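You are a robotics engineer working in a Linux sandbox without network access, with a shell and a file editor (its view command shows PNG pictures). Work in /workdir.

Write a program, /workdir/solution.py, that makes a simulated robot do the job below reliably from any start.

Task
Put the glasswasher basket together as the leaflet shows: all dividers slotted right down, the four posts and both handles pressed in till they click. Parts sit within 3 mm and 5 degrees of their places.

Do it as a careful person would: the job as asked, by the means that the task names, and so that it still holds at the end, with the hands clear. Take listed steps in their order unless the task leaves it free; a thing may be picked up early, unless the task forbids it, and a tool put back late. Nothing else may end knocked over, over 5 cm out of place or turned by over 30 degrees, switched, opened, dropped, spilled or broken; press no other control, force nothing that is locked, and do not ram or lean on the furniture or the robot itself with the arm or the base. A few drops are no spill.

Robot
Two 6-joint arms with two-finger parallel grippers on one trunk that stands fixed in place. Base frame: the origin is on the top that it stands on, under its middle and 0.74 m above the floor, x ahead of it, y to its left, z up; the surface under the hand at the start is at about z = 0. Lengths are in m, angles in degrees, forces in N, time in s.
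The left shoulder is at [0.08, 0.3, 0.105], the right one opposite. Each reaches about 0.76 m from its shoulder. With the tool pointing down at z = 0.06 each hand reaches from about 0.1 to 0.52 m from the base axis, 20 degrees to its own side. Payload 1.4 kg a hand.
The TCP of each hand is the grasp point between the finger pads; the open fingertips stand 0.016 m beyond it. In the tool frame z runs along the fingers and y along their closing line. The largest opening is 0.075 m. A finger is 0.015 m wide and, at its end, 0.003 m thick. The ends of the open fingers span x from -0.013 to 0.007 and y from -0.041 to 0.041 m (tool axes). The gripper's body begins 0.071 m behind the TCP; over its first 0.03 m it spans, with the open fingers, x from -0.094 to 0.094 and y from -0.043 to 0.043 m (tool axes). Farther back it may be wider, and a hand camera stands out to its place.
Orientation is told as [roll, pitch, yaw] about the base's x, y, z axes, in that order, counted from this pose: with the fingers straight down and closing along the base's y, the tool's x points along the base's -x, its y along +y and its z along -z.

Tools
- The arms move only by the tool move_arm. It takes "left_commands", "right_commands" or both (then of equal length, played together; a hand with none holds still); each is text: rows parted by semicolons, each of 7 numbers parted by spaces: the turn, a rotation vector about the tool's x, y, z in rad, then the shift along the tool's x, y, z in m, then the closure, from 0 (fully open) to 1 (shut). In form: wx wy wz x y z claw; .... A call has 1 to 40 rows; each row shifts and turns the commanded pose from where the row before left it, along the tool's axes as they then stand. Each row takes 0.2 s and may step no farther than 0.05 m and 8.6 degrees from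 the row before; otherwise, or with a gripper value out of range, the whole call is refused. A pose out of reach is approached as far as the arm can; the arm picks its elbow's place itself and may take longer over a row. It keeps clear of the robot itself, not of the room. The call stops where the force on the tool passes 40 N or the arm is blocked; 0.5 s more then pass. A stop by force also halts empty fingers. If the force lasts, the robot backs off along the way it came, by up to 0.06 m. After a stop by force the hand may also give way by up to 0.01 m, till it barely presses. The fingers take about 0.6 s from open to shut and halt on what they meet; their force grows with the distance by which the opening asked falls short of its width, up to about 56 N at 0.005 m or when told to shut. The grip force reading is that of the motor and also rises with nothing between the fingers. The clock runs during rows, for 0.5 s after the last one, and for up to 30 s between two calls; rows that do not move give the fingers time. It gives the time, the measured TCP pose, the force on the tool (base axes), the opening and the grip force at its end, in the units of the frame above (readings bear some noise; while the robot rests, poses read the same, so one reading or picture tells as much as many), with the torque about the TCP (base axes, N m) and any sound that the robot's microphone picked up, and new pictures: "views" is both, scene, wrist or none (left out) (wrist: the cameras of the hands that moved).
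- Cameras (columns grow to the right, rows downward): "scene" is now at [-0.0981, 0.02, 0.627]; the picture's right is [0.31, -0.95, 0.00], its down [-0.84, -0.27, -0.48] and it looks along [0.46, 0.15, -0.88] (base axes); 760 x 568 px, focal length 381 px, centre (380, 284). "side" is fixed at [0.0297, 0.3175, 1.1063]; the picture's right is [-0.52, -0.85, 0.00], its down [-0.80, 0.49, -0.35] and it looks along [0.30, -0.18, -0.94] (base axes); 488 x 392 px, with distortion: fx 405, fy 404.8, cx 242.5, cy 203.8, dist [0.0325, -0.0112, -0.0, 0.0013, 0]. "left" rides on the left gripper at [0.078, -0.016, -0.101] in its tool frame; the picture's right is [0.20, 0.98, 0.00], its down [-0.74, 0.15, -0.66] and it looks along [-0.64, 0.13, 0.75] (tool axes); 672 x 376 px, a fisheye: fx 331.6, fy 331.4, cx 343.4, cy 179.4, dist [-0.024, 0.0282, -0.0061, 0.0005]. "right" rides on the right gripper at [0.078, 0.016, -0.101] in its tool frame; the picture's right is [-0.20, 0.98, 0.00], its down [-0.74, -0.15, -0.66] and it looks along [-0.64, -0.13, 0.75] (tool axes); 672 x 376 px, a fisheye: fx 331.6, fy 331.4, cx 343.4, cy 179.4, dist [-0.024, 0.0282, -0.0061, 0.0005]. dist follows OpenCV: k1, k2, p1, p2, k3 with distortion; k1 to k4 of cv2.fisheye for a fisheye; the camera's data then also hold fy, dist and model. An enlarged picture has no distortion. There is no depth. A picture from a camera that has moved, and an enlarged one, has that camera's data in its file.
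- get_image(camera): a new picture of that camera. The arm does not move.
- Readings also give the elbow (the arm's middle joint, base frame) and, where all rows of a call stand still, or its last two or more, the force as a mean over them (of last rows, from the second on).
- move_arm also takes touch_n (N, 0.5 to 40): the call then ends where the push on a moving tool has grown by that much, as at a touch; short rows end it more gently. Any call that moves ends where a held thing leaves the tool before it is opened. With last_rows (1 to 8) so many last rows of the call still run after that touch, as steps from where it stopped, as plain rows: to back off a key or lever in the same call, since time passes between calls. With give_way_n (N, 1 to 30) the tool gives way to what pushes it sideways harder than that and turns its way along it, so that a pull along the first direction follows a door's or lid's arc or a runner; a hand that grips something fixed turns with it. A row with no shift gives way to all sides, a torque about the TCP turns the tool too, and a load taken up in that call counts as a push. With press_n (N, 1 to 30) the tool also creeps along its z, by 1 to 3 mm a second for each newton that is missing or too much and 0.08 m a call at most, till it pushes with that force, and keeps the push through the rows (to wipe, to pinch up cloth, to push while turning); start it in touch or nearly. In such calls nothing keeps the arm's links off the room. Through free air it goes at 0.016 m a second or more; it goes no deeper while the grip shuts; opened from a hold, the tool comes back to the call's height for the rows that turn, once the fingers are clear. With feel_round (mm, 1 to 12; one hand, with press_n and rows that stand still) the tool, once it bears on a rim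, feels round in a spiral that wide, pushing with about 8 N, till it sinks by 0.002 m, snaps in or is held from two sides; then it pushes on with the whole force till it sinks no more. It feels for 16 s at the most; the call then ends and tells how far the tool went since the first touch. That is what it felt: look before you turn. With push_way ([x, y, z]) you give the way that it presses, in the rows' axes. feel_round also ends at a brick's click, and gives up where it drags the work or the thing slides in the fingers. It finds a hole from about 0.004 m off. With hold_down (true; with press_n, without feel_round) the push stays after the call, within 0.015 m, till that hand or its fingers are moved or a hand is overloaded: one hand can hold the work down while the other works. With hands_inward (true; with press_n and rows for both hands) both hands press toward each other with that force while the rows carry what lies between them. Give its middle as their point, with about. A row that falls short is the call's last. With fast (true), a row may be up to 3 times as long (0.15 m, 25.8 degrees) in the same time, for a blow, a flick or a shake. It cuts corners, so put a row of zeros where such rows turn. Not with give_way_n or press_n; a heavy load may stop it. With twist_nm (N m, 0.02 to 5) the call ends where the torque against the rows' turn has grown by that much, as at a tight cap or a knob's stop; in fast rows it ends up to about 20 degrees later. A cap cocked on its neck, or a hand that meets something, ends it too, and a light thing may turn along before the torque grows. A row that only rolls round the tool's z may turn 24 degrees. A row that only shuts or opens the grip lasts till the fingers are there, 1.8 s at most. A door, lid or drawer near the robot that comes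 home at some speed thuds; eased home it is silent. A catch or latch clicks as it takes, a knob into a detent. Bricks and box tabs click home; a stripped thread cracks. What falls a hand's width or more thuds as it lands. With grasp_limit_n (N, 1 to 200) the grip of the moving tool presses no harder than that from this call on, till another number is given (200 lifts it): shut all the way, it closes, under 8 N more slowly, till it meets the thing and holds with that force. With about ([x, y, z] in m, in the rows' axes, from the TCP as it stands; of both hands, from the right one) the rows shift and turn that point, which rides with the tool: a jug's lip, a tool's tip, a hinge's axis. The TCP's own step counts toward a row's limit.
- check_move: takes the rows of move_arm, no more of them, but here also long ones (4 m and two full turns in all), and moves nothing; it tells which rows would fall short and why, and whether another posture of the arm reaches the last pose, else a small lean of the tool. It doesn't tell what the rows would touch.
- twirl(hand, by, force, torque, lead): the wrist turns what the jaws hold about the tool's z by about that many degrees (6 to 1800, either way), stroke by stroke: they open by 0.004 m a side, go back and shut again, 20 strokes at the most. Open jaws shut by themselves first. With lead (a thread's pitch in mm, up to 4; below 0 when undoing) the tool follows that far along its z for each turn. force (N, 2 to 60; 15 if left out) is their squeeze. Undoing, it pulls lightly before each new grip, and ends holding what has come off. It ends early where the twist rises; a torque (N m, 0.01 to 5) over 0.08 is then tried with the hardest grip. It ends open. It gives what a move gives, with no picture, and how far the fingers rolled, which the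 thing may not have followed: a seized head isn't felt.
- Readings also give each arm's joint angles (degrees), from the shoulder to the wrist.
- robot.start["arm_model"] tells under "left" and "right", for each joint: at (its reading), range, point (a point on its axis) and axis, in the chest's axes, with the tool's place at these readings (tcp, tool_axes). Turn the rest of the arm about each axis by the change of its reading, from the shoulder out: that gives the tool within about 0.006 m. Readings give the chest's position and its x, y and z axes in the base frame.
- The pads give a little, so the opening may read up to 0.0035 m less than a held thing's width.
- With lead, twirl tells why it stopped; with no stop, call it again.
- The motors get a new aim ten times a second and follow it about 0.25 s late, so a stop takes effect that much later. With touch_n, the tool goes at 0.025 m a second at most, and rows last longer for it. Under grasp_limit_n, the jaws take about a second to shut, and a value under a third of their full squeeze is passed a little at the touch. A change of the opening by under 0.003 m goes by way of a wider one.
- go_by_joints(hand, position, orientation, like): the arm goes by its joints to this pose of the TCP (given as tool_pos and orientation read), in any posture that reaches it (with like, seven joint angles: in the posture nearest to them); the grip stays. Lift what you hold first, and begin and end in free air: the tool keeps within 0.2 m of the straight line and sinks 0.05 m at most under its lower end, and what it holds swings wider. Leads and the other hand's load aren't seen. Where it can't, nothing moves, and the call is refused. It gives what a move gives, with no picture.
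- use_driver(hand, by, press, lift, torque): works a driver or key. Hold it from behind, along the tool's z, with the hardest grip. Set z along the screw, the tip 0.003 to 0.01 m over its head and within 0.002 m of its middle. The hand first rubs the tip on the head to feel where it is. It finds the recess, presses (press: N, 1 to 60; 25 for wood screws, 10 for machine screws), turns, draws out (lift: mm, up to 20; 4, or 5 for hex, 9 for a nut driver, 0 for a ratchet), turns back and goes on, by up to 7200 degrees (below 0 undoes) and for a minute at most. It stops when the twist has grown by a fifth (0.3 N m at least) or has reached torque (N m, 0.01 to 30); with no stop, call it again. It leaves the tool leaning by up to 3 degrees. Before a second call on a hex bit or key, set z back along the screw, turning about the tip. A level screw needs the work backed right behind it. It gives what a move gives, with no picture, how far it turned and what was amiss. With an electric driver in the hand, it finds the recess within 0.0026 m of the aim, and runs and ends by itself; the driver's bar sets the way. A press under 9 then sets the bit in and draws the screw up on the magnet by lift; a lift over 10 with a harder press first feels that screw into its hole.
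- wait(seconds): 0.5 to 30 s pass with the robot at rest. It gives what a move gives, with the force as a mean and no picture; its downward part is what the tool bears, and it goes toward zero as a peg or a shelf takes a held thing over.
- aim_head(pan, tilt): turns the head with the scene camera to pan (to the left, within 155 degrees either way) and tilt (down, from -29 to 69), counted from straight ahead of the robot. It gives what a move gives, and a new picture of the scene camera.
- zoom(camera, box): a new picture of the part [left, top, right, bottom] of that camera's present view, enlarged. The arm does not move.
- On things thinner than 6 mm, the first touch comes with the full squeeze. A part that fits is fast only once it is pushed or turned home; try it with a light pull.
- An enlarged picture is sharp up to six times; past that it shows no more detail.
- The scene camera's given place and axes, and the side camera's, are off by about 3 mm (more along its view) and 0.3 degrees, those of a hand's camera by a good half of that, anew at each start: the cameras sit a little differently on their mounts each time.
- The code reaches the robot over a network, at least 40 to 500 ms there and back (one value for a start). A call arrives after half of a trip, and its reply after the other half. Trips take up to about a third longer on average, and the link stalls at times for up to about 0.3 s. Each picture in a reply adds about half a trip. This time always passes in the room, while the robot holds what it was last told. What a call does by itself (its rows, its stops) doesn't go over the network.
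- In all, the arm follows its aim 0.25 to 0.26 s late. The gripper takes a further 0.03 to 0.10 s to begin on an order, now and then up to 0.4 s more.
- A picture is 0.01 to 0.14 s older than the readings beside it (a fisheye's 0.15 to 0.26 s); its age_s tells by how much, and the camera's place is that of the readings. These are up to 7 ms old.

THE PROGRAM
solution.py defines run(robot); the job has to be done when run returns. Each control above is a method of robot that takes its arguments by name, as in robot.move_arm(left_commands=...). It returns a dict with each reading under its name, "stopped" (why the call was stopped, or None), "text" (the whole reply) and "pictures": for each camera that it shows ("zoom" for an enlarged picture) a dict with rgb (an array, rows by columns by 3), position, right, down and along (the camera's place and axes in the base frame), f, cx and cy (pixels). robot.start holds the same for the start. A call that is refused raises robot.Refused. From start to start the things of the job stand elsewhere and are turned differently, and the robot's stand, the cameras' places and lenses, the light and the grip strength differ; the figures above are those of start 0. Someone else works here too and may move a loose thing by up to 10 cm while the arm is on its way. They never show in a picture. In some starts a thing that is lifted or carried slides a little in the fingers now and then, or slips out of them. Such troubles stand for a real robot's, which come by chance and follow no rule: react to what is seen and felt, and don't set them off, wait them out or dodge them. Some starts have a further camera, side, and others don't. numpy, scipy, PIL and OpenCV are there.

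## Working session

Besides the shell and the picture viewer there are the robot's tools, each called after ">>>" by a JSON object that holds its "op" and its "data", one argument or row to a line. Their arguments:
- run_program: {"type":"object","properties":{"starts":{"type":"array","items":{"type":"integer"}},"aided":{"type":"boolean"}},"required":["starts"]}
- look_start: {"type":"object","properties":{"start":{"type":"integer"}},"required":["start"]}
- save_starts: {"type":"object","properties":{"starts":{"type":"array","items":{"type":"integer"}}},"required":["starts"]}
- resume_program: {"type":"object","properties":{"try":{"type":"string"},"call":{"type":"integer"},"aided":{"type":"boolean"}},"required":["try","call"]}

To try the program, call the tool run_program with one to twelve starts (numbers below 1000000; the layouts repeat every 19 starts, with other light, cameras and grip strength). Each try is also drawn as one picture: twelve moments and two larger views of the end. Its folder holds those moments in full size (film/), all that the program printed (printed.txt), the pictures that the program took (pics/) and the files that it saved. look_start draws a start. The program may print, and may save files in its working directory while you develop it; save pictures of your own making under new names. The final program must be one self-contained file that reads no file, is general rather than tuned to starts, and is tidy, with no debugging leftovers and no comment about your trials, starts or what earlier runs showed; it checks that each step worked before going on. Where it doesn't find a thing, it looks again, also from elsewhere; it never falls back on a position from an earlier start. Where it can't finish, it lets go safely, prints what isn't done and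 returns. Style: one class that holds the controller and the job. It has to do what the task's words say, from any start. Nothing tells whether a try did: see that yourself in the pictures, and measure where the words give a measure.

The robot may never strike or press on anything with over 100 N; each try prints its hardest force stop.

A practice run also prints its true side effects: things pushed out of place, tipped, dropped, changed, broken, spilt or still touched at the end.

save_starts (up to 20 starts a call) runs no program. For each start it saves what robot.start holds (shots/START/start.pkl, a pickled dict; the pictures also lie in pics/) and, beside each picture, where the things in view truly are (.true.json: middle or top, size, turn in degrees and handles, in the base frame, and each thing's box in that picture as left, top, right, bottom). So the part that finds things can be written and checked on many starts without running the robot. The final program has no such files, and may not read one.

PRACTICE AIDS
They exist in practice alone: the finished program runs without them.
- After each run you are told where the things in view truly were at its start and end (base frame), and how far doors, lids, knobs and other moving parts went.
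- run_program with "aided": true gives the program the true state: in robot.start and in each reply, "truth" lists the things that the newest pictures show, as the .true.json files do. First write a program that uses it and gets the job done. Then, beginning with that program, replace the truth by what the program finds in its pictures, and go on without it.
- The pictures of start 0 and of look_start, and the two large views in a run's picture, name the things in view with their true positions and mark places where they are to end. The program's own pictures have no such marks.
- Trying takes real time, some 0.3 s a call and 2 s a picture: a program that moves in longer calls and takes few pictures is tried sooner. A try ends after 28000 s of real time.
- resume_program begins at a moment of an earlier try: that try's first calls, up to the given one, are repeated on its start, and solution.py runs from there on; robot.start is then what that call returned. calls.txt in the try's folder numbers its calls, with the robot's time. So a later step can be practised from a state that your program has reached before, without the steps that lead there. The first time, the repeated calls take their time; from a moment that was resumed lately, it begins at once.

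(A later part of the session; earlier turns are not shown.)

>>> {"op": "run_program", "data": {
  "starts": [19,20,21,23,24,25,26,28,29,34,35,37]
}}

```text
start 19: the program ran to its end; ended at 699 s after 350 calls; force stops 0; side effects: gr rack is still touched; gr post1 is still touched; picture: runs/014_start19/film.png
truly, at the start (base frame, m): glasswasher basket middle [0.302, 0.203, 0.036], turned -87.0 degrees; long divider middle [0.386, 0.543, 0.034], turned 10.0 degrees; long divider middle [0.395, 0.494, 0.034], turned 10.0 degrees; cross divider middle [0.318, -0.073, 0.034], turned -94.0 degrees; cross divider middle [0.315, -0.118, 0.034], turned -94.0 degrees; cross divider middle [0.312, -0.163, 0.034], turned -94.0 degrees; cross divider middle [0.309, -0.208, 0.034], turned -94.0 degrees; stacking post middle [0.501, -0.085, 0.052], turned -94.0 degrees; stacking post middle [0.498, -0.13, 0.052], turned -94.0 degrees; stacking post middle [0.495, -0.175, 0.052], turned -94.0 degrees; stacking post middle [0.492, -0.22, 0.052], turned -94.0 degrees; basket handle middle [0.291, 0.598, 0.039], turned -80.0 degrees; basket handle middle [0.459, 0.626, 0.039], turned -80.0 degrees; basket post pan middle [0.356, -0.143, 0.012], turned -94.0 degrees; glasswasher basket leaflet middle [0.605, 0.2, 0.133], turned -92.0 degrees; basket handle pan middle [0.384, 0.558, 0.012], turned -80.0 degrees
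truly, at the end (base frame, m): glasswasher basket middle [0.138, 0.522, 0.128], turned -54.0 degrees; long divider middle [0.163, 0.544, 0.154], turned -54.0 degrees; long divider middle [0.111, 0.502, 0.102], turned -54.0 degrees; cross divider middle [0.157, 0.495, 0.13], turned -54.0 degrees; cross divider middle [0.117, 0.549, 0.125], turned -54.0 degrees; cross divider middle [0.077, 0.604, 0.121], turned -54.0 degrees; cross divider middle [0.197, 0.441, 0.134], turned -54.0 degrees; stacking post middle [0.5, -0.086, 0.052], turned -94.0 degrees; stacking post middle [0.286, 0.427, 0.273], turned -139.0 degrees; stacking post middle [0.495, -0.175, 0.052], turned -94.0 degrees; stacking post middle [0.492, -0.22, 0.052], turned -94.0 degrees; basket handle middle [0.214, 0.363, 0.182], turned -54.0 degrees; basket handle middle [0.005, 0.647, 0.158], turned -54.0 degrees; basket handle pan middle [0.375, 0.584, 0.012], turned -87.0 degrees; basket post pan middle [0.356, -0.144, 0.012], turned -94.0 degrees; glasswasher basket leaflet middle [0.605, 0.2, 0.133], turned -92.0 degrees
stopped in row 23 (left hand): the arm was blocked (upper arm on something outside); the commanded pose is now the measured one
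stopped in row 18 (left hand): the arm was blocked (upper arm on something outside); the commanded pose is now the measured one
stopped in row 13 (left hand): the arm was blocked (upper arm on something outside); the commanded pose is now the measured one
ERR RuntimeError('stopped in row 13 (left hand): the arm was blocked (upper arm on something outside); the commanded pose is now the measured one')
seated 8

start 20: the program ran to its end; ended at 860 s after 444 calls; force stops 0; side effects: none; picture: runs/014_start20/film.png
truly, at the start (base frame, m): glasswasher basket middle [0.294, -0.005, 0.036], turned -94.0 degrees; long divider middle [0.348, 0.349, 0.034], turned 3.0 degrees; long divider middle [0.35, 0.299, 0.034], turned 3.0 degrees; cross divider middle [0.289, -0.278, 0.034], turned -93.0 degrees; cross divider middle [0.287, -0.323, 0.034], turned -93.0 degrees; cross divider middle [0.284, -0.368, 0.034], turned -93.0 degrees; cross divider middle [0.282, -0.413, 0.034], turned -93.0 degrees; stacking post middle [0.472, -0.288, 0.052], turned -93.0 degrees; stacking post middle [0.469, -0.333, 0.052], turned -93.0 degrees; stacking post middle [0.467, -0.378, 0.052], turned -93.0 degrees; stacking post middle [0.465, -0.423, 0.052], turned -93.0 degrees; basket handle middle [0.259, 0.414, 0.039], turned -87.0 degrees; basket handle middle [0.429, 0.423, 0.039], turned -87.0 degrees; basket handle pan middle [0.347, 0.364, 0.012], turned -87.0 degrees; basket post pan middle [0.328, -0.348, 0.012], turned -93.0 degrees; glasswasher basket leaflet middle [0.568, -0.001, 0.133], turned -90.0 degrees
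truly, at the end (base frame, m): glasswasher basket middle [0.294, -0.005, 0.036], turned -94.0 degrees; long divider middle [0.336, -0.008, 0.036], turned -94.0 degrees; long divider middle [0.252, -0.002, 0.036], turned -94.0 degrees; cross divider middle [0.287, -0.106, 0.036], turned -94.0 degrees; cross divider middle [0.296, 0.029, 0.036], turned -94.0 degrees; cross divider middle [0.292, -0.038, 0.036], turned -94.0 degrees; cross divider middle [0.301, 0.096, 0.036], turned -94.0 degrees; stacking post middle [0.437, 0.159, 0.102], turned 12.0 degrees; stacking post middle [0.175, 0.178, 0.102], turned -65.0 degrees; stacking post middle [0.151, -0.169, 0.102], turned 73.0 degrees; stacking post middle [0.413, -0.188, 0.102], turned -95.0 degrees; basket handle middle [0.281, -0.181, 0.089], turned -94.0 degrees; basket handle middle [0.306, 0.172, 0.089], turned -94.0 degrees; basket handle pan middle [0.347, 0.363, 0.012], turned -87.0 degrees; basket post pan middle [0.326, -0.353, 0.012], turned -93.0 degrees
seated 12

start 21: the program ran to its end; ended at 894 s after 442 calls; force stops 0; side effects: none; picture: runs/014_start21/film.png
truly, at the start (base frame, m): glasswasher basket middle [0.311, -0.005, 0.036], turned -92.0 degrees; long divider middle [0.401, 0.347, 0.034], turned -7.0 degrees; long divider middle [0.395, 0.297, 0.034], turned -7.0 degrees; cross divider middle [0.33, -0.268, 0.034], turned -90.0 degrees; cross divider middle [0.33, -0.313, 0.034], turned -90.0 degrees; cross divider middle [0.33, -0.358, 0.034], turned -90.0 degrees; cross divider middle [0.33, -0.403, 0.034], turned -90.0 degrees; stacking post middle [0.513, -0.268, 0.052], turned -90.0 degrees; stacking post middle [0.513, -0.313, 0.052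], turned -90.0 degrees; stacking post middle [0.513, -0.358, 0.052], turned -90.0 degrees; stacking post middle [0.513, -0.403, 0.052], turned -90.0 degrees; basket handle middle [0.324, 0.426, 0.039], turned -97.0 degrees; basket handle middle [0.493, 0.407, 0.039], turned -97.0 degrees; basket post pan middle [0.373, -0.336, 0.012], turned -90.0 degrees; basket handle pan middle [0.403, 0.362, 0.012], turned -97.0 degrees; glasswasher basket leaflet middle [0.625, 0.012, 0.133], turned -90.0 degrees
truly, at the end (base frame, m): glasswasher basket middle [0.31, -0.005, 0.036], turned -92.0 degrees; long divider middle [0.352, -0.007, 0.036], turned -92.0 degrees; long divider middle [0.268, -0.003, 0.036], turned -92.0 degrees; cross divider middle [0.306, -0.106, 0.036], turned -92.0 degrees; cross divider middle [0.315, 0.097, 0.036], turned -92.0 degrees; cross divider middle [0.308, -0.038, 0.036], turned -92.0 degrees; cross divider middle [0.311, 0.029, 0.036], turned -92.0 degrees; stacking post middle [0.186, 0.174, 0.102], turned -63.0 degrees; stacking post middle [0.172, -0.173, 0.102], turned 58.0 degrees; stacking post middle [0.435, -0.184, 0.102], turned -94.0 degrees; stacking post middle [0.449, 0.164, 0.102], turned -51.0 degrees; basket handle middle [0.303, -0.182, 0.089], turned -92.0 degrees; basket handle middle [0.318, 0.172, 0.089], turned -92.0 degrees; basket post pan middle [0.374, -0.342, 0.012], turned -90.0 degrees; basket handle pan middle [0.402, 0.361, 0.012], turned -97.0 degrees
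seated 12

start 23: the program ran to its end; ended at 1058 s after 525 calls; force stops 0; side effects: none; picture: runs/014_start23/film.png
truly, at the start (base frame, m): glasswasher basket middle [0.299, 0.049, 0.036], turned -91.0 degrees; long divider middle [0.321, 0.374, 0.034], turned -1.0 degrees; long divider middle [0.32, 0.324, 0.034], turned -1.0 degrees; cross divider middle [0.276, -0.214, 0.034], turned -91.0 degrees; cross divider middle [0.275, -0.259, 0.034], turned -91.0 degrees; cross divider middle [0.274, -0.304, 0.034], turned -91.0 degrees; cross divider middle [0.273, -0.349, 0.034], turned -91.0 degrees; stacking post middle [0.459, -0.218, 0.052], turned -91.0 degrees; stacking post middle [0.458, -0.263, 0.052], turned -91.0 degrees; stacking post middle [0.457, -0.308, 0.052], turned -91.0 degrees; stacking post middle [0.456, -0.353, 0.052], turned -91.0 degrees; basket handle middle [0.237, 0.445, 0.039], turned -91.0 degrees; basket handle middle [0.407, 0.443, 0.039], turned -91.0 degrees; basket post pan middle [0.318, -0.282, 0.012], turned -91.0 degrees; basket handle pan middle [0.321, 0.389, 0.012], turned -91.0 degrees; glasswasher basket leaflet middle [0.575, 0.05, 0.133], turned -90.0 degrees
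truly, at the end (base frame, m): glasswasher basket middle [0.29, 0.026, 0.036], turned -90.0 degrees; long divider middle [0.332, 0.026, 0.036], turned -90.0 degrees; long divider middle [0.248, 0.027, 0.036], turned -90.0 degrees; cross divider middle [0.291, 0.128, 0.036], turned -90.0 degrees; cross divider middle [0.29, -0.007, 0.036], turned -90.0 degrees; cross divider middle [0.29, -0.075, 0.036], turned -90.0 degrees; cross divider middle [0.29, 0.061, 0.036], turned -90.0 degrees; stacking post middle [0.423, 0.2, 0.102], turned -118.0 degrees; stacking post middle [0.16, 0.201, 0.102], turned -76.0 degrees; stacking post middle [0.158, -0.147, 0.102], turned -149.0 degrees; stacking post middle [0.421, -0.148, 0.102], turned -90.0 degrees; basket handle middle [0.289, -0.151, 0.089], turned -90.0 degrees; basket handle middle [0.291, 0.203, 0.089], turned -90.0 degrees; basket handle pan middle [0.321, 0.389, 0.012], turned -91.0 degrees; basket post pan middle [0.317, -0.281, 0.012], turned -91.0 degrees
the cross divider sticks
the cross divider sticks
seated 12

start 24: the program ran to its end; ended at 705 s after 467 calls; force stops 0; side effects: none; picture: runs/014_start24/film.png
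truly, at the start (base frame, m): glasswasher basket middle [0.351, 0.009, 0.036], turned -94.0 degrees; long divider middle [0.352, 0.338, 0.034], turned 1.0 degrees; long divider middle [0.352, 0.288, 0.034], turned 1.0 degrees; cross divider middle [0.307, -0.272, 0.034], turned -94.0 degrees; cross divider middle [0.304, -0.317, 0.034], turned -94.0 degrees; cross divider middle [0.302, -0.362, 0.034], turned -94.0 degrees; cross divider middle [0.299, -0.407, 0.034], turned -94.0 degrees; stacking post middle [0.49, -0.284, 0.052], turned -94.0 degrees; stacking post middle [0.487, -0.329, 0.052], turned -94.0 degrees; stacking post middle [0.484, -0.374, 0.052], turned -94.0 degrees; stacking post middle [0.481, -0.419, 0.052], turned -94.0 degrees; basket handle middle [0.266, 0.406, 0.039], turned -89.0 degrees; basket handle middle [0.436, 0.409, 0.039], turned -89.0 degrees; basket handle pan middle [0.351, 0.353, 0.012], turned -89.0 degrees; basket post pan middle [0.346, -0.342, 0.012], turned -94.0 degrees; glasswasher basket leaflet middle [0.627, 0.015, 0.133], turned -91.0 degrees
truly, at the end (base frame, m): glasswasher basket middle [0.351, 0.009, 0.036], turned -94.0 degrees; long divider middle [0.392, 0.006, 0.036], turned -94.0 degrees; long divider middle [0.308, 0.012, 0.036], turned -94.0 degrees; cross divider middle [0.348, -0.024, 0.036], turned -94.0 degrees; cross divider middle [0.352, 0.043, 0.036], turned -94.0 degrees; cross divider middle [0.343, -0.092, 0.036], turned -94.0 degrees; cross divider middle [0.358, 0.11, 0.036], turned -94.0 degrees; stacking post middle [0.494, 0.174, 0.102], turned -20.0 degrees; stacking post middle [0.47, -0.174, 0.102], turned -94.0 degrees; stacking post middle [0.231, 0.192, 0.102], turned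 71.0 degrees; stacking post middle [0.207, -0.156, 0.102], turned -94.0 degrees; basket handle middle [0.338, -0.168, 0.089], turned -94.0 degrees; basket handle middle [0.363, 0.186, 0.089], turned -94.0 degrees; basket post pan middle [0.345, -0.342, 0.012], turned -94.0 degrees; basket handle pan middle [0.351, 0.353, 0.012], turned -89.0 degrees
the left arm fell short
seated 12

start 25: the program ran to its end; ended at 855 s after 484 calls; force stops 0; side effects: none; picture: runs/014_start25/film.png
truly, at the start (base frame, m): glasswasher basket middle [0.312, 0.005, 0.036], turned -84.0 degrees; long divider middle [0.39, 0.341, 0.034], turned -1.0 degrees; long divider middle [0.389, 0.291, 0.034], turned -1.0 degrees; cross divider middle [0.331, -0.278, 0.034], turned -91.0 degrees; cross divider middle [0.33, -0.323, 0.034], turned -91.0 degrees; cross divider middle [0.329, -0.368, 0.034], turned -91.0 degrees; cross divider middle [0.328, -0.413, 0.034], turned -91.0 degrees; stacking post middle [0.514, -0.282, 0.052], turned -91.0 degrees; stacking post middle [0.513, -0.327, 0.052], turned -91.0 degrees; stacking post middle [0.512, -0.372, 0.052], turned -91.0 degrees; stacking post middle [0.511, -0.417, 0.052], turned -91.0 degrees; basket handle middle [0.306, 0.412, 0.039], turned -91.0 degrees; basket handle middle [0.476, 0.409, 0.039], turned -91.0 degrees; basket handle pan middle [0.39, 0.356, 0.012], turned -91.0 degrees; basket post pan middle [0.372, -0.346, 0.012], turned -91.0 degrees; glasswasher basket leaflet middle [0.613, 0.014, 0.133], turned -89.0 degrees
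truly, at the end (base frame, m): glasswasher basket middle [0.312, 0.005, 0.036], turned -84.0 degrees; long divider middle [0.354, 0.009, 0.036], turned -84.0 degrees; long divider middle [0.27, 0.0, 0.036], turned -84.0 degrees; cross divider middle [0.323, -0.096, 0.036], turned -84.0 degrees; cross divider middle [0.316, -0.029, 0.036], turned -84.0 degrees; cross divider middle [0.308, 0.038, 0.036], turned -84.0 degrees; cross divider middle [0.301, 0.106, 0.036], turned -84.0 degrees; stacking post middle [0.424, 0.191, 0.102], turned 6.0 degrees; stacking post middle [0.199, -0.182, 0.102], turned -85.0 degrees; stacking post middle [0.162, 0.164, 0.102], turned 81.0 degrees; stacking post middle [0.461, -0.155, 0.102], turned -85.0 degrees; basket handle middle [0.33, -0.171, 0.089], turned -84.0 degrees; basket handle middle [0.293, 0.181, 0.089], turned -84.0 degrees; basket handle pan middle [0.39, 0.356, 0.012], turned -91.0 degrees; basket post pan middle [0.372, -0.347, 0.012], turned -91.0 degrees
the post does not go in
seated 12

start 26: the program ran to its end; ended at 754 s after 452 calls; force stops 0; side effects: none; picture: runs/014_start26/film.png
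truly, at the start (base frame, m): glasswasher basket middle [0.346, -0.092, 0.036], turned -90.0 degrees; long divider middle [0.394, 0.245, 0.034], turned -4.0 degrees; long divider middle [0.39, 0.195, 0.034], turned -4.0 degrees; cross divider middle [0.36, -0.374, 0.034], turned -92.0 degrees; cross divider middle [0.359, -0.419, 0.034], turned -92.0 degrees; cross divider middle [0.358, -0.464, 0.034], turned -92.0 degrees; cross divider middle [0.356, -0.509, 0.034], turned -92.0 degrees; stacking post middle [0.543, -0.379, 0.052], turned -92.0 degrees; stacking post middle [0.542, -0.424, 0.052], turned -92.0 degrees; stacking post middle [0.541, -0.469, 0.052], turned -92.0 degrees; stacking post middle [0.539, -0.514, 0.052], turned -92.0 degrees; basket handle middle [0.314, 0.321, 0.039], turned -94.0 degrees; basket handle middle [0.484, 0.308, 0.039], turned -94.0 degrees; basket handle pan middle [0.395, 0.26, 0.012], turned -94.0 degrees; basket post pan middle [0.401, -0.443, 0.012], turned -92.0 degrees; blue tape gun middle [0.264, 0.595, 0.029], turned 5.0 degrees
truly, at the end (base frame, m): glasswasher basket middle [0.346, -0.092, 0.036], turned -90.0 degrees; long divider middle [0.388, -0.092, 0.036], turned -90.0 degrees; long divider middle [0.304, -0.091, 0.036], turned -90.0 degrees; cross divider middle [0.346, -0.057, 0.036], turned -90.0 degrees; cross divider middle [0.346, -0.125, 0.036], turned -90.0 degrees; cross divider middle [0.346, -0.192, 0.036], turned -90.0 degrees; cross divider middle [0.346, 0.01, 0.036], turned -90.0 degrees; stacking post middle [0.478, 0.082, 0.102], turned 15.0 degrees; stacking post middle [0.213, -0.265, 0.102], turned -105.0 degrees; stacking post middle [0.215, 0.083, 0.102], turned 75.0 degrees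; stacking post middle [0.476, -0.266, 0.102], turned -76.0 degrees; basket handle middle [0.345, -0.269, 0.089], turned -90.0 degrees; basket handle middle [0.347, 0.085, 0.089], turned -90.0 degrees; basket handle pan middle [0.395, 0.258, 0.012], turned -94.0 degrees; basket post pan middle [0.401, -0.443, 0.012], turned -92.0 degrees; blue tape gun middle [0.264, 0.595, 0.029], turned 5.0 degrees
seated 12

start 28: the program ran to its end; ended at 507 s after 331 calls; force stops 0; side effects: gr post1 is still touched; picture: runs/014_start28/film.png
truly, at the start (base frame, m): glasswasher basket middle [0.328, 0.215, 0.036], turned -87.0 degrees; long divider middle [0.353, 0.545, 0.034], turned 7.0 degrees; long divider middle [0.359, 0.495, 0.034], turned 7.0 degrees; cross divider middle [0.309, -0.063, 0.034], turned -91.0 degrees; cross divider middle [0.308, -0.108, 0.034], turned -91.0 degrees; cross divider middle [0.308, -0.153, 0.034], turned -91.0 degrees; cross divider middle [0.307, -0.198, 0.034], turned -91.0 degrees; stacking post middle [0.492, -0.065, 0.052], turned -91.0 degrees; stacking post middle [0.491, -0.11, 0.052], turned -91.0 degrees; stacking post middle [0.491, -0.155, 0.052], turned -91.0 degrees; stacking post middle [0.49, -0.2, 0.052], turned -91.0 degrees; basket handle middle [0.26, 0.605, 0.039], turned -83.0 degrees; basket handle middle [0.429, 0.624, 0.039], turned -83.0 degrees; basket post pan middle [0.351, -0.131, 0.012], turned -91.0 degrees; glasswasher basket leaflet middle [0.616, 0.209, 0.133], turned -88.0 degrees; basket handle pan middle [0.351, 0.56, 0.012], turned -83.0 degrees
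truly, at the end (base frame, m): glasswasher basket middle [0.329, 0.216, 0.036], turned -87.0 degrees; long divider middle [0.287, 0.213, 0.036], turned -87.0 degrees; long divider middle [0.371, 0.218, 0.036], turned -87.0 degrees; cross divider middle [0.332, 0.181, 0.036], turned -87.0 degrees; cross divider middle [0.328, 0.249, 0.036], turned -87.0 degrees; cross divider middle [0.324, 0.316, 0.036], turned -87.0 degrees; cross divider middle [0.334, 0.115, 0.036], turned -87.0 degrees; stacking post middle [0.492, -0.064, 0.052], turned -91.0 degrees; stacking post middle [0.189, 0.382, 0.113], turned -12.0 degrees; stacking post middle [0.491, -0.154, 0.052], turned -91.0 degrees; stacking post middle [0.49, -0.199, 0.052], turned -91.0 degrees; basket handle middle [0.339, 0.039, 0.089], turned -87.0 degrees; basket handle middle [0.319, 0.392, 0.089], turned -87.0 degrees; basket handle pan middle [0.351, 0.56, 0.012], turned -83.0 degrees; basket post pan middle [0.351, -0.13, 0.012], turned -91.0 degrees
the left arm fell short
ERR Refused('it found no way there; nothing moved')
seated 8

start 29: the program ran to its end; ended at 769 s after 492 calls; force stops 0; side effects: none; picture: runs/014_start29/film.png
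truly, at the start (base frame, m): glasswasher basket middle [0.333, 0.047, 0.036], turned -93.0 degrees; long divider middle [0.389, 0.374, 0.034], turned -1.0 degrees; long divider middle [0.389, 0.324, 0.034], turned -1.0 degrees; cross divider middle [0.34, -0.211, 0.034], turned -90.0 degrees; cross divider middle [0.341, -0.256, 0.034], turned -90.0 degrees; cross divider middle [0.341, -0.301, 0.034], turned -90.0 degrees; cross divider middle [0.341, -0.346, 0.034], turned -90.0 degrees; stacking post middle [0.523, -0.21, 0.052], turned -90.0 degrees; stacking post middle [0.524, -0.255, 0.052], turned -90.0 degrees; stacking post middle [0.524, -0.3, 0.052], turned -90.0 degrees; stacking post middle [0.524, -0.345, 0.052], turned -90.0 degrees; basket handle middle [0.305, 0.446, 0.039], turned -91.0 degrees; basket handle middle [0.475, 0.443, 0.039], turned -91.0 degrees; basket post pan middle [0.384, -0.278, 0.012], turned -90.0 degrees; basket handle pan middle [0.39, 0.389, 0.012], turned -91.0 degrees; glasswasher basket leaflet middle [0.623, 0.057, 0.133], turned -92.0 degrees
truly, at the end (base frame, m): glasswasher basket middle [0.333, 0.047, 0.036], turned -93.0 degrees; long divider middle [0.375, 0.045, 0.036], turned -93.0 degrees; long divider middle [0.291, 0.049, 0.036], turned -93.0 degrees; cross divider middle [0.339, 0.148, 0.036], turned -93.0 degrees; cross divider middle [0.334, 0.081, 0.036], turned -93.0 degrees; cross divider middle [0.33, 0.014, 0.036], turned -93.0 degrees; cross divider middle [0.327, -0.054, 0.036], turned -93.0 degrees; stacking post middle [0.211, 0.228, 0.102], turned -77.0 degrees; stacking post middle [0.455, -0.134, 0.102], turned -78.0 degrees; stacking post middle [0.474, 0.214, 0.102], turned -2.0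 degrees; stacking post middle [0.192, -0.12, 0.102], turned -92.0 degrees; basket handle middle [0.324, -0.13, 0.089], turned -93.0 degrees; basket handle middle [0.343, 0.224, 0.089], turned -93.0 degrees; basket post pan middle [0.384, -0.278, 0.012], turned -90.0 degrees; basket handle pan middle [0.39, 0.39, 0.012], turned -91.0 degrees
seated 12

start 34: the program ran to its end; ended at 856 s after 490 calls; force stops 0; side effects: none; picture: runs/014_start34/film.png
truly, at the start (base frame, m): glasswasher basket middle [0.306, -0.01, 0.036], turned -89.0 degrees; long divider middle [0.375, 0.338, 0.034], turned -3.0 degrees; long divider middle [0.372, 0.288, 0.034], turned -3.0 degrees; cross divider middle [0.349, -0.273, 0.034], turned -93.0 degrees; cross divider middle [0.347, -0.318, 0.034], turned -93.0 degrees; cross divider middle [0.344, -0.363, 0.034], turned -93.0 degrees; cross divider middle [0.341, -0.408, 0.034], turned -93.0 degrees; stacking post middle [0.532, -0.284, 0.052], turned -93.0 degrees; stacking post middle [0.529, -0.328, 0.052], turned -93.0 degrees; stacking post middle [0.527, -0.373, 0.052], turned -93.0 degrees; stacking post middle [0.524, -0.418, 0.052], turned -93.0 degrees; basket handle middle [0.294, 0.412, 0.039], turned -93.0 degrees; basket handle middle [0.463, 0.403, 0.039], turned -93.0 degrees; basket handle pan middle [0.376, 0.353, 0.012], turned -93.0 degrees; basket post pan middle [0.388, -0.343, 0.012], turned -93.0 degrees; glasswasher basket leaflet middle [0.629, 0.002, 0.133], turned -90.0 degrees
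truly, at the end (base frame, m): glasswasher basket middle [0.306, -0.01, 0.036], turned -89.0 degrees; long divider middle [0.263, -0.011, 0.036], turned -89.0 degrees; long divider middle [0.348, -0.01, 0.036], turned -89.0 degrees; cross divider middle [0.306, -0.043, 0.036], turned -89.0 degrees; cross divider middle [0.307, -0.111, 0.036], turned -89.0 degrees; cross divider middle [0.305, 0.092, 0.036], turned -89.0 degrees; cross divider middle [0.305, 0.024, 0.036], turned -89.0 degrees; stacking post middle [0.435, 0.166, 0.102], turned 17.0 degrees; stacking post middle [0.172, 0.162, 0.102], turned 1.0 degrees; stacking post middle [0.177, -0.186, 0.102], turned -15.0 degrees; stacking post middle [0.44, -0.182, 0.102], turned -90.0 degrees; basket handle middle [0.309, -0.187, 0.089], turned -89.0 degrees; basket handle middle [0.304, 0.167, 0.089], turned -89.0 degrees; basket handle pan middle [0.376, 0.354, 0.012], turned -93.0 degrees; basket post pan middle [0.388, -0.346, 0.012], turned -93.0 degrees
the post does not go in
seated 12

start 35: the program ran to its end; ended at 807 s after 508 calls; force stops 0; side effects: none; picture: runs/014_start35/film.png
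truly, at the start (base frame, m): glasswasher basket middle [0.355, 0.132, 0.036], turned -142.0 degrees; long divider middle [0.643, 0.336, 0.034], turned -37.0 degrees; long divider middle [0.613, 0.296, 0.034], turned -37.0 degrees; cross divider middle [0.205, -0.097, 0.034], turned -139.0 degrees; cross divider middle [0.171, -0.126, 0.034], turned -139.0 degrees; cross divider middle [0.136, -0.155, 0.034], turned -139.0 degrees; cross divider middle [0.102, -0.185, 0.034], turned -139.0 degrees; stacking post middle [0.324, -0.236, 0.052], turned -139.0 degrees; stacking post middle [0.289, -0.265, 0.052], turned -139.0 degrees; stacking post middle [0.255, -0.294, 0.052], turned -139.0 degrees; stacking post middle [0.221, -0.324, 0.052], turned -139.0 degrees; basket handle middle [0.617, 0.443, 0.039], turned -127.0 degrees; basket handle middle [0.753, 0.341, 0.039], turned -127.0 degrees; basket post pan middle [0.181, -0.173, 0.012], turned -139.0 degrees; basket handle pan middle [0.652, 0.348, 0.012], turned -127.0 degrees; glasswasher basket leaflet middle [0.586, -0.09, 0.133], turned -134.0 degrees
truly, at the end (base frame, m): glasswasher basket middle [0.373, 0.102, 0.036], turned -136.0 degrees; long divider middle [0.403, 0.072, 0.036], turned 44.0 degrees; long divider middle [0.344, 0.132, 0.036], turned 44.0 degrees; cross divider middle [0.446, 0.173, 0.036], turned -136.0 degrees; cross divider middle [0.349, 0.078, 0.036], turned -136.0 degrees; cross divider middle [0.397, 0.126, 0.036], turned -136.0 degrees; cross divider middle [0.301, 0.031, 0.036], turned -136.0 degrees; stacking post middle [0.59, 0.129, 0.102], turned -120.0 degrees; stacking post middle [0.406, 0.317, 0.102], turned -47.0 degrees; stacking post middle [0.34, -0.114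, 0.102], turned -166.0 degrees; stacking post middle [0.157, 0.074, 0.102], turned -46.0 degrees; basket handle middle [0.5, 0.225, 0.089], turned -136.0 degrees; basket handle middle [0.247, -0.022, 0.089], turned -136.0 degrees; basket post pan middle [0.182, -0.173, 0.012], turned -140.0 degrees
the handle does not snap in
the handle does not snap in
seated 12

start 37: the program ran to its end; ended at 296 s after 193 calls; force stops 0; side effects: gr cross0 is still touched; picture: runs/014_start37/film.png
truly, at the start (base frame, m): glasswasher basket middle [0.317, 0.108, 0.036], turned -84.0 degrees; long divider middle [0.389, 0.446, 0.034], turned 6.0 degrees; long divider middle [0.394, 0.396, 0.034], turned 6.0 degrees; cross divider middle [0.326, -0.179, 0.034], turned -93.0 degrees; cross divider middle [0.324, -0.224, 0.034], turned -93.0 degrees; cross divider middle [0.322, -0.269, 0.034], turned -93.0 degrees; cross divider middle [0.32, -0.313, 0.034], turned -93.0 degrees; stacking post middle [0.509, -0.187, 0.052], turned -93.0 degrees; stacking post middle [0.507, -0.232, 0.052], turned -93.0 degrees; stacking post middle [0.505, -0.277, 0.052], turned -93.0 degrees; stacking post middle [0.503, -0.322, 0.052], turned -93.0 degrees; basket handle middle [0.297, 0.508, 0.039], turned -84.0 degrees; basket handle middle [0.467, 0.524, 0.039], turned -84.0 degrees; basket post pan middle [0.366, -0.248, 0.012], turned -93.0 degrees; basket handle pan middle [0.387, 0.461, 0.012], turned -84.0 degrees; glasswasher basket leaflet middle [0.616, 0.102, 0.133], turned -90.0 degrees
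truly, at the end (base frame, m): glasswasher basket middle [0.322, 0.106, 0.036], turned -84.0 degrees; long divider middle [0.364, 0.111, 0.036], turned -84.0 degrees; long divider middle [0.28, 0.101, 0.036], turned -84.0 degrees; cross divider middle [0.32, 0.208, 0.077], turned -83.0 degrees; cross divider middle [0.324, -0.224, 0.034], turned -93.0 degrees; cross divider middle [0.322, -0.269, 0.034], turned -93.0 degrees; cross divider middle [0.32, -0.313, 0.034], turned -93.0 degrees; stacking post middle [0.509, -0.187, 0.052], turned -93.0 degrees; stacking post middle [0.507, -0.232, 0.052], turned -93.0 degrees; stacking post middle [0.505, -0.277, 0.052], turned -93.0 degrees; stacking post middle [0.503, -0.322, 0.052], turned -93.0 degrees; basket handle middle [0.297, 0.508, 0.039], turned -84.0 degrees; basket handle middle [0.467, 0.524, 0.039], turned -84.0 degrees; basket handle pan middle [0.387, 0.461, 0.012], turned -84.0 degrees; glasswasher basket leaflet middle [0.616, 0.102, 0.133], turned -90.0 degrees; basket post pan middle [0.366, -0.248, 0.012], turned -93.0 degrees
the cross divider sticks
the cross divider and the basket are not seen as they should be
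the cross divider sticks
ERR RuntimeError('the cross divider sticks')
seated 2
```

```bash
cd /workdir; wc -l src/*.py dev/*.py; ls runs | tail -30
```

```text
    71 src/a_geometry.py
   185 src/b_shapes.py
   283 src/c_vision.py
   141 src/d_arms.py
   401 src/e_job.py
   244 src/f_steps.py
    63 dev/ba.py
    90 dev/base.py
  1325 dev/core.py
    83 dev/debug.py
     8 dev/ed.py
    19 dev/exp1.py
    15 dev/lay.py
    16 dev/m1.py
    21 dev/m2.py
    25 dev/m3.py
    25 dev/m4.py
    28 dev/m5.py
    25 dev/m6.py
    24 dev/m7.py
    14 dev/m8.py
    22 dev/m9.py
    33 dev/refit.py
     9 dev/t1.py
    38 dev/t2.py
    11 dev/t3.py
    13 dev/t4.py
    23 dev/t5.py
    62 dev/t6.py
    23 dev/t7.py
    14 dev/t8.py
     7 dev/t9.py
   107 dev/v2.py
    79 dev/vis.py
  3547 total
007_start17
008_start1
008_start12
008_start4
009_start17
010_start1
010_start17
010_start3
011_start3
012_start3
013_start0
013_start11
013_start16
013_start17
013_start2
013_start5
013_start6
013_start7
014_start19
014_start20
014_start21
014_start23
014_start24
014_start25
014_start26
014_start28
014_start29
014_start34
014_start35
014_start37
```

```bash
cd /workdir; cat src/a_geometry.py src/b_shapes.py
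```

```text
"""Puts the glasswasher basket together: long dividers, cross dividers, handles, posts.

Things are found by their colour and measured by fitting the edges of their known shapes to
pictures.  The same fits tell where each hand truly is, which its readings do not.  A part
that no single arm can both fetch and fit is first stood in a place that both reach.  Poses are 4 x 4
matrices in metres; the drawings of the shapes are in millimetres.
"""
from functools import reduce
from itertools import product
from types import SimpleNamespace as Record

import cv2
import numpy as np
from scipy.optimize import linear_sum_assignment
from scipy.spatial.distance import cdist
from scipy.spatial.transform import Rotation

MM = 1e-3
DEG = np.pi / 180
X, Y, Z = np.eye(3)
SIGNS = (-1, 1)


# ---------------------------------------------------------------- poses

def unit(v):
    return v / (np.linalg.norm(v, axis=-1, keepdims=True) + 1e-12)


def dot(a, b):
    return (a * b).sum(-1)


def pose(place=(0, 0, 0), turn=(0, 0, 0)):
    """Pose, or array of poses, from a place and a rotation vector."""
    place, turn = np.broadcast_arrays(np.array(place, float), np.array(turn, float))
    T = np.zeros(place.shape[:-1] + (4, 4))
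    rotations = Rotation.from_rotvec(turn.reshape(-1, 3).copy()).as_matrix()
    T[..., :3, :3] = rotations.reshape(place.shape + (3,))
    T[..., :3, 3] = place
    T[..., 3, 3] = 1
    return T


def turn_of(T):
    return Rotation.from_matrix(T[..., :3, :3]).as_rotvec()


def frame(place, axes):
    return pose(place, Rotation.from_matrix(np.transpose(axes)).as_rotvec())


def apply(T, points):
    return np.asarray(points) @ np.swapaxes(T[..., :3, :3], -1, -2) + (
        T[:3, 3] if T.ndim == 2 else T[..., None, :3, 3])


def flat(x, y, z=0, yaw=0):
    return pose(np.multiply((x, y, z), MM), yaw * DEG * Z)


def between(A, B, step, angle=6 * DEG):
    """Poses on the straight way from A to B, without A."""
    shift, turn = (inv(A) @ B)[:3, 3], turn_of(inv(A) @ B)
    count = int(max(np.linalg.norm(shift) / step, np.linalg.norm(turn) / angle)) + 1
    share = np.arange(1, count + 1)[:, None] / count
    return list(A @ pose(share * shift, share * turn))


inv = np.linalg.inv
HAND_DOWN = pose(turn=np.pi * Y)


# ---------------------------------------------------------------- shapes
# An edge sample holds its place, its direction, the normals of the two faces that meet in it
# and the radius by which it is rounded.  A box holds its middle and its half sizes.

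def along(corners, step):
    """Places and directions along an anticlockwise outline."""
    corners = np.array(corners, float)
    samples = []
    for a, b in zip(corners, np.roll(corners, -1, 0)):
        count = round(np.linalg.norm(b - a) / step)
        samples += [np.r_[a + (b - a) * (i + .5) / count, unit(b - a)] for i in range(count)]
    return np.array(samples)


def round_hole(x, y, radius, count):
    angle = (np.arange(count) + .5) * 2 * np.pi / count
    cos, sin = np.cos(angle), np.sin(angle)
    return np.c_[x + radius * cos, y + radius * sin, sin, -cos]


def rectangle(x, y, half_x, half_y):
    return [(x + a * half_x, y + b * half_y) for a, b in ((-1, -1), (1, -1), (1, 1), (-1, 1))]


def mirrored(half):
    return half + [(-x, z) for x, z in half[::-1]]


def plate(outline, holes, half, rounding=0):
    """Edges and inside test of an upright plate."""
    def lifted(flat_vectors):
        return flat_vectors[:, :1] * X + flat_vectors[:, 1:2] * Z

    samples = np.vstack([along(outline, 4)] + [round_hole(*hole, 8) for hole in holes])
    places, ways = lifted(samples), lifted(samples[:, 2:])
    edges = [np.r_[place + side * (half - rounding) * Y - rounding * out, way, out, side * Y, rounding]
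             for place, way, out in zip(places, ways, np.cross(Y, ways)) for side in SIGNS]
    corners = lifted(np.array(outline))
    normals = np.cross(Y, unit(np.roll(corners, -1, 0) - corners))
    edges += [np.r_[corner + y * Y - rounding * (a + b), Y, a, b, rounding]
              for corner, a, b in zip(corners, np.roll(normals, 1, 0), normals) if np.cross(b, a)[1] > 0
              for y in np.linspace(-half, half, int(half / 2) + 4)[1:-1]]
    mask = np.zeros((400, 1600), np.uint8)
    cv2.fillPoly(mask, [np.int32(np.array(outline) * 4 + (800, 40))], 1)
    for x, z, radius in holes:
        cv2.circle(mask, (int(x * 4 + 800), int(z * 4 + 40)), int(radius * 4), 0, -1)

    def inside(p):
        column = np.clip(p[..., 0] * 4 + 800.5, 0, 1599).astype(int)
        row = np.clip(p[..., 2] * 4 + 40.5, 0, 399).astype(int)
        return (mask[row, column] > 0) & (np.abs(p[..., 1]) < half)
    return np.array(edges), inside


def turned(profile, x=0):
    """Edges and inside test of an upright round thing; the profile lists (radius, height)."""
    profile = np.array(profile, float)
    steps = np.diff(profile, axis=0)
    normals = unit(steps[:, ::-1] * (1, -1))
    edges = []
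    for cos, sin, *_ in round_hole(0, 0, 1, 24):
        plane = np.array([(cos, sin, 0), Z])
        edges += [np.r_[x * X + corner @ plane, -sin, cos, 0, a @ plane, b @ plane, 0]
                  for corner, a, b in zip(profile[1:], normals, normals[1:])
                  if a[0] * b[1] > a[1] * b[0]]
    for (radius, low), (flare, height) in zip(profile, steps):
        if flare == 0:
            edges += [np.r_[x, 0, z, Z, a, np.cross(Z, a), radius]
                      for z in np.arange(low + 1, low + height, 2) for a in (X, Y, -X, -Y)]

    def inside(p):
        heights = profile[:, 1] + 1e-6 * np.arange(len(profile))
        return np.hypot(p[..., 0] - x, p[..., 1]) < np.interp(p[..., 2], heights, profile[:, 0])
    return np.array(edges), inside


def shape(name, colour, bodies, boxes, spots, **more):
    """Spots are places on the thing that show its colour."""
    edges = np.vstack([edges for edges, _ in bodies])
    edges[:, [0, 1, 2, 12]] *= MM
    return Record(name=name, colour=colour, edges=edges, boxes=np.array(boxes) * MM,
                  inside=[inside for _, inside in bodies if inside],
                  spots=np.array(spots) * MM, **more)


def part(name, colour, bodies, boxes, spots, thickness, holds, tilts, turns, **more):
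    """A part with its grips (poses of the hand on it), its symmetries and balls that fill it."""
    grips = [flat(x, 0, z) @ pose(turn=-tilt * DEG * Y) @ HAND_DOWN
             for (x, z), tilt in product(holds, tilts)]
    balls = []
    for x, _, z, half_x, half_y, half_z in boxes:
        spread = [np.linspace(-1, 1, int(half / 12) + 2) * max(half - half_y, 0)
                  for half in (half_x, half_z)]
        balls += [(x + a, 0, z + b, half_y) for a, b in product(*spread)]
    return shape(name, colour, bodies, boxes, spots, thickness=thickness * MM,
                 grips=np.array(grips), balls=np.unique(balls, axis=0) * MM,
                 turns=np.array([flat(0, 0, 0, 360 * i / turns) for i in range(turns)]), **more)


def divider(name, colour, half, slots, slots_up, cells, holds):
    notch = [(-5.5, 0), (-2.4, 7), (-2.4, 30), (2.4, 30), (2.4, 7), (5.5, 0)]
    cuts = [(slot + x, z) for slot in slots for x, z in notch]
    end = [(half - 2.7, 0), (half, 57), (half - 3, 60)]
    outline = end + [(x, 60 - z) for x, z in cuts[::-1]] if slots_up else cuts + end
    holes = [(cell + x, z, 5.5) for cell in cells for x in (-13, 13) for z in (22, 38)]
    spots = [(x, 0, z) for x in np.linspace(6 - half, half - 6, 5) for z in (12, 55)]
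    return part(name, colour, [plate(mirrored(outline), holes, 2)], [(0, 0, 30, half, 2, 30)],
                spots, 4, [(x, 53) for x in holds], range(0, 51, 10), 2,
                pins=False, ends=np.outer(SIGNS, half * MM * X), entry=66 * MM)


def handle():
    outline = mirrored([(47.1, 52), (47.1, 16), (62.7, 16), (62.7, 66)])
    pin = [(0, 0), (3.2, 0), (4.3, 2), (4.3, 16), (0, 16)]
    bodies = [plate(outline, [], 6.8, 2.4)] + [turned(pin, side * 55) for side in SIGNS]
    boxes = [(0, 0, 59, 63, 7, 7)] + [(side * 55, 0, 33, 8, 7, 33) for side in SIGNS]
    spots = [(x, 0, z) for x in (-57, 57) for z in (35, 61)] + [(x, 0, 61) for x in (-20, 20)]
    return part('handle', 'red', bodies, boxes, spots, 14,
                [(x, 63) for x in range(-56, 57, 8)], (0, 10, 20, 30, 40, 50, 57, 63), 2,
                pins=True, ends=np.outer(SIGNS, 55 * MM * X), entry=16 * MM)


def post():
    profile = [(0, 0), (4, 0), (5.2, 2), (5.2, 16), (9.4, 16), (10, 16.6),
               (10, 84.5), (5, 85), (4, 92), (0, 92)]
    return part('post', 'green', [turned(profile)], [(0, 0, 46, 10, 10, 46)],
                [(0, 0, z) for z in (30, 55, 80)], 20,
                [(0, z) for z in (46, 61, 76)], range(10, 61, 10), 24,
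                pins=True, ends=np.zeros((1, 3)), entry=16 * MM)


def rack(half_length, half_width, top, slots=()):
    """A dark bar in a pan, with slots or holes for the parts."""
    ends = [-half_length, *(slot + side * 2.6 for slot in slots for side in SIGNS), half_length]
    boxes = [((a + b) / 2, 0, top / 2 + 2, (b - a) / 2, half_width, top / 2 - 2)
             for a, b in zip(ends[::2], ends[1::2])]
    bodies = [plate(rectangle(x, z, half_x, half_z), [], half_y) for x, _, z, half_x, half_y, half_z in boxes]
    return shape('rack', 'dark', bodies, boxes, [(x, 0, top) for x in np.linspace(-.9, .9, 4) * half_length])


def basket():
    """The edges of the basket are those of the faces that look up."""
    outer, inner = along(rectangle(0, 0, 185.2, 142.5), 6), along(rectangle(0, 0, 169.1, 126.6), 6)
    rim = np.vstack([outer, inner * (1, 1, -1, -1)])
    rim = rim[(np.abs(rim[:, 0]) < 158) | (np.abs(rim[:, 1]) < 116)]
    sockets = np.vstack([round_hole(a * x, b * y, radius, 16) for a, b in product(SIGNS, SIGNS)
                         for x, y, radius in ((174, 131.5, 5.5), (177, 55, 4.6))])
    floor = np.vstack([along(rectangle((i - 7) * 22.53, (j - 5.5) * 21.08, 7.87, 7.37), 15)
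                       for i, j in product(range(15), range(12))]) * (1, 1, -1, -1)
    edges = [(x, y, z, dx, dy, 0, dy, -dx, 0, 0, 0, 1, 0)
             for samples, z in ((rim, 71.7), (sockets, 72), (floor, 6)) for x, y, dx, dy in samples]
    boxes = []
    for side in SIGNS:
        boxes += [(0, side * 134.5, 36, 184.5, 7.5, 35), (side * 177, 0, 36, 7.5, 142, 35)]
        boxes += [(x, side * 122, 38, 7, 5, 32) for x in CROSS_LINES]
        boxes += [(side * 164, y, 38, 5, 7, 32) for y in LONG_LINES]
    spots = [(x, y, z) for x, y, *_ in along(rectangle(0, 0, 178, 136), 45) for z in (10, 72)]
    return shape('basket', 'beige', [(np.array(edges), None)], boxes, spots)


LONG_LINES, CROSS_LINES = (-42.2, 42.2), (-101.4, -33.8, 33.8, 101.4)
BASKET, HANDLE, POST = basket(), handle(), post()
LONG = divider('long divider', 'white', 167, CROSS_LINES[2:], True, (-134.2, -67.6, 0, 67.6, 134.2),
               (-125, -80, -55, -15, 0, 15, 55, 80, 125))
CROSS = divider('cross divider', 'blue', 123, LONG_LINES[1:], False, (-83.5, 0, 83.5),
                (-85, -65, -18, 0, 18, 65, 85))

# The leaflet's steps, each with the places of its parts in the basket.
STEPS = [(LONG, [flat(0, y, 6) for y in LONG_LINES]),
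         (CROSS, [flat(x, 0, 6, 90) for x in CROSS_LINES]),
         (HANDLE, [flat(x, 0, 56, 90) for x in (-177, 177)]),
         (POST, [flat(a * 174, b * 131.5, 56) for a, b in product(SIGNS, SIGNS)])]

# The racks of the two pans, and how they hold the parts.
ROW = (-67.5, -22.5, 22.5, 67.5)
RACKS = [[(rack(160, 12, 22), flat(0, 55))]
         + [(rack(40.5, 7.8, 24, (-25, 25)), flat(x, -40, 0, 90)) for x in (-70, 70)],
         [(rack(85, 13.7, 22), flat(140, 0, 0, 90))]
         + [(rack(83.3, 8, 23.5, ROW), flat(x, 0, 0, 90)) for x in (-125, 40)]]
STOCKS = [[(LONG, flat(0, y, 4)) for y in (-65, -15)] + [(HANDLE, flat(x, 55, 6)) for x in (-85, 85)],
          [(CROSS, flat(-43, y, 4)) for y in ROW] + [(POST, flat(140, y, 6)) for y in ROW]]
PAN = Record(boxes=np.array([(0, 0, 2, 185, 100, 2)] + [(0, side * 96, 12, 185, 4, 12) for side in SIGNS]
                            + [(side * 181, 0, 12, 4, 100, 12) for side in SIGNS]) * MM)
```

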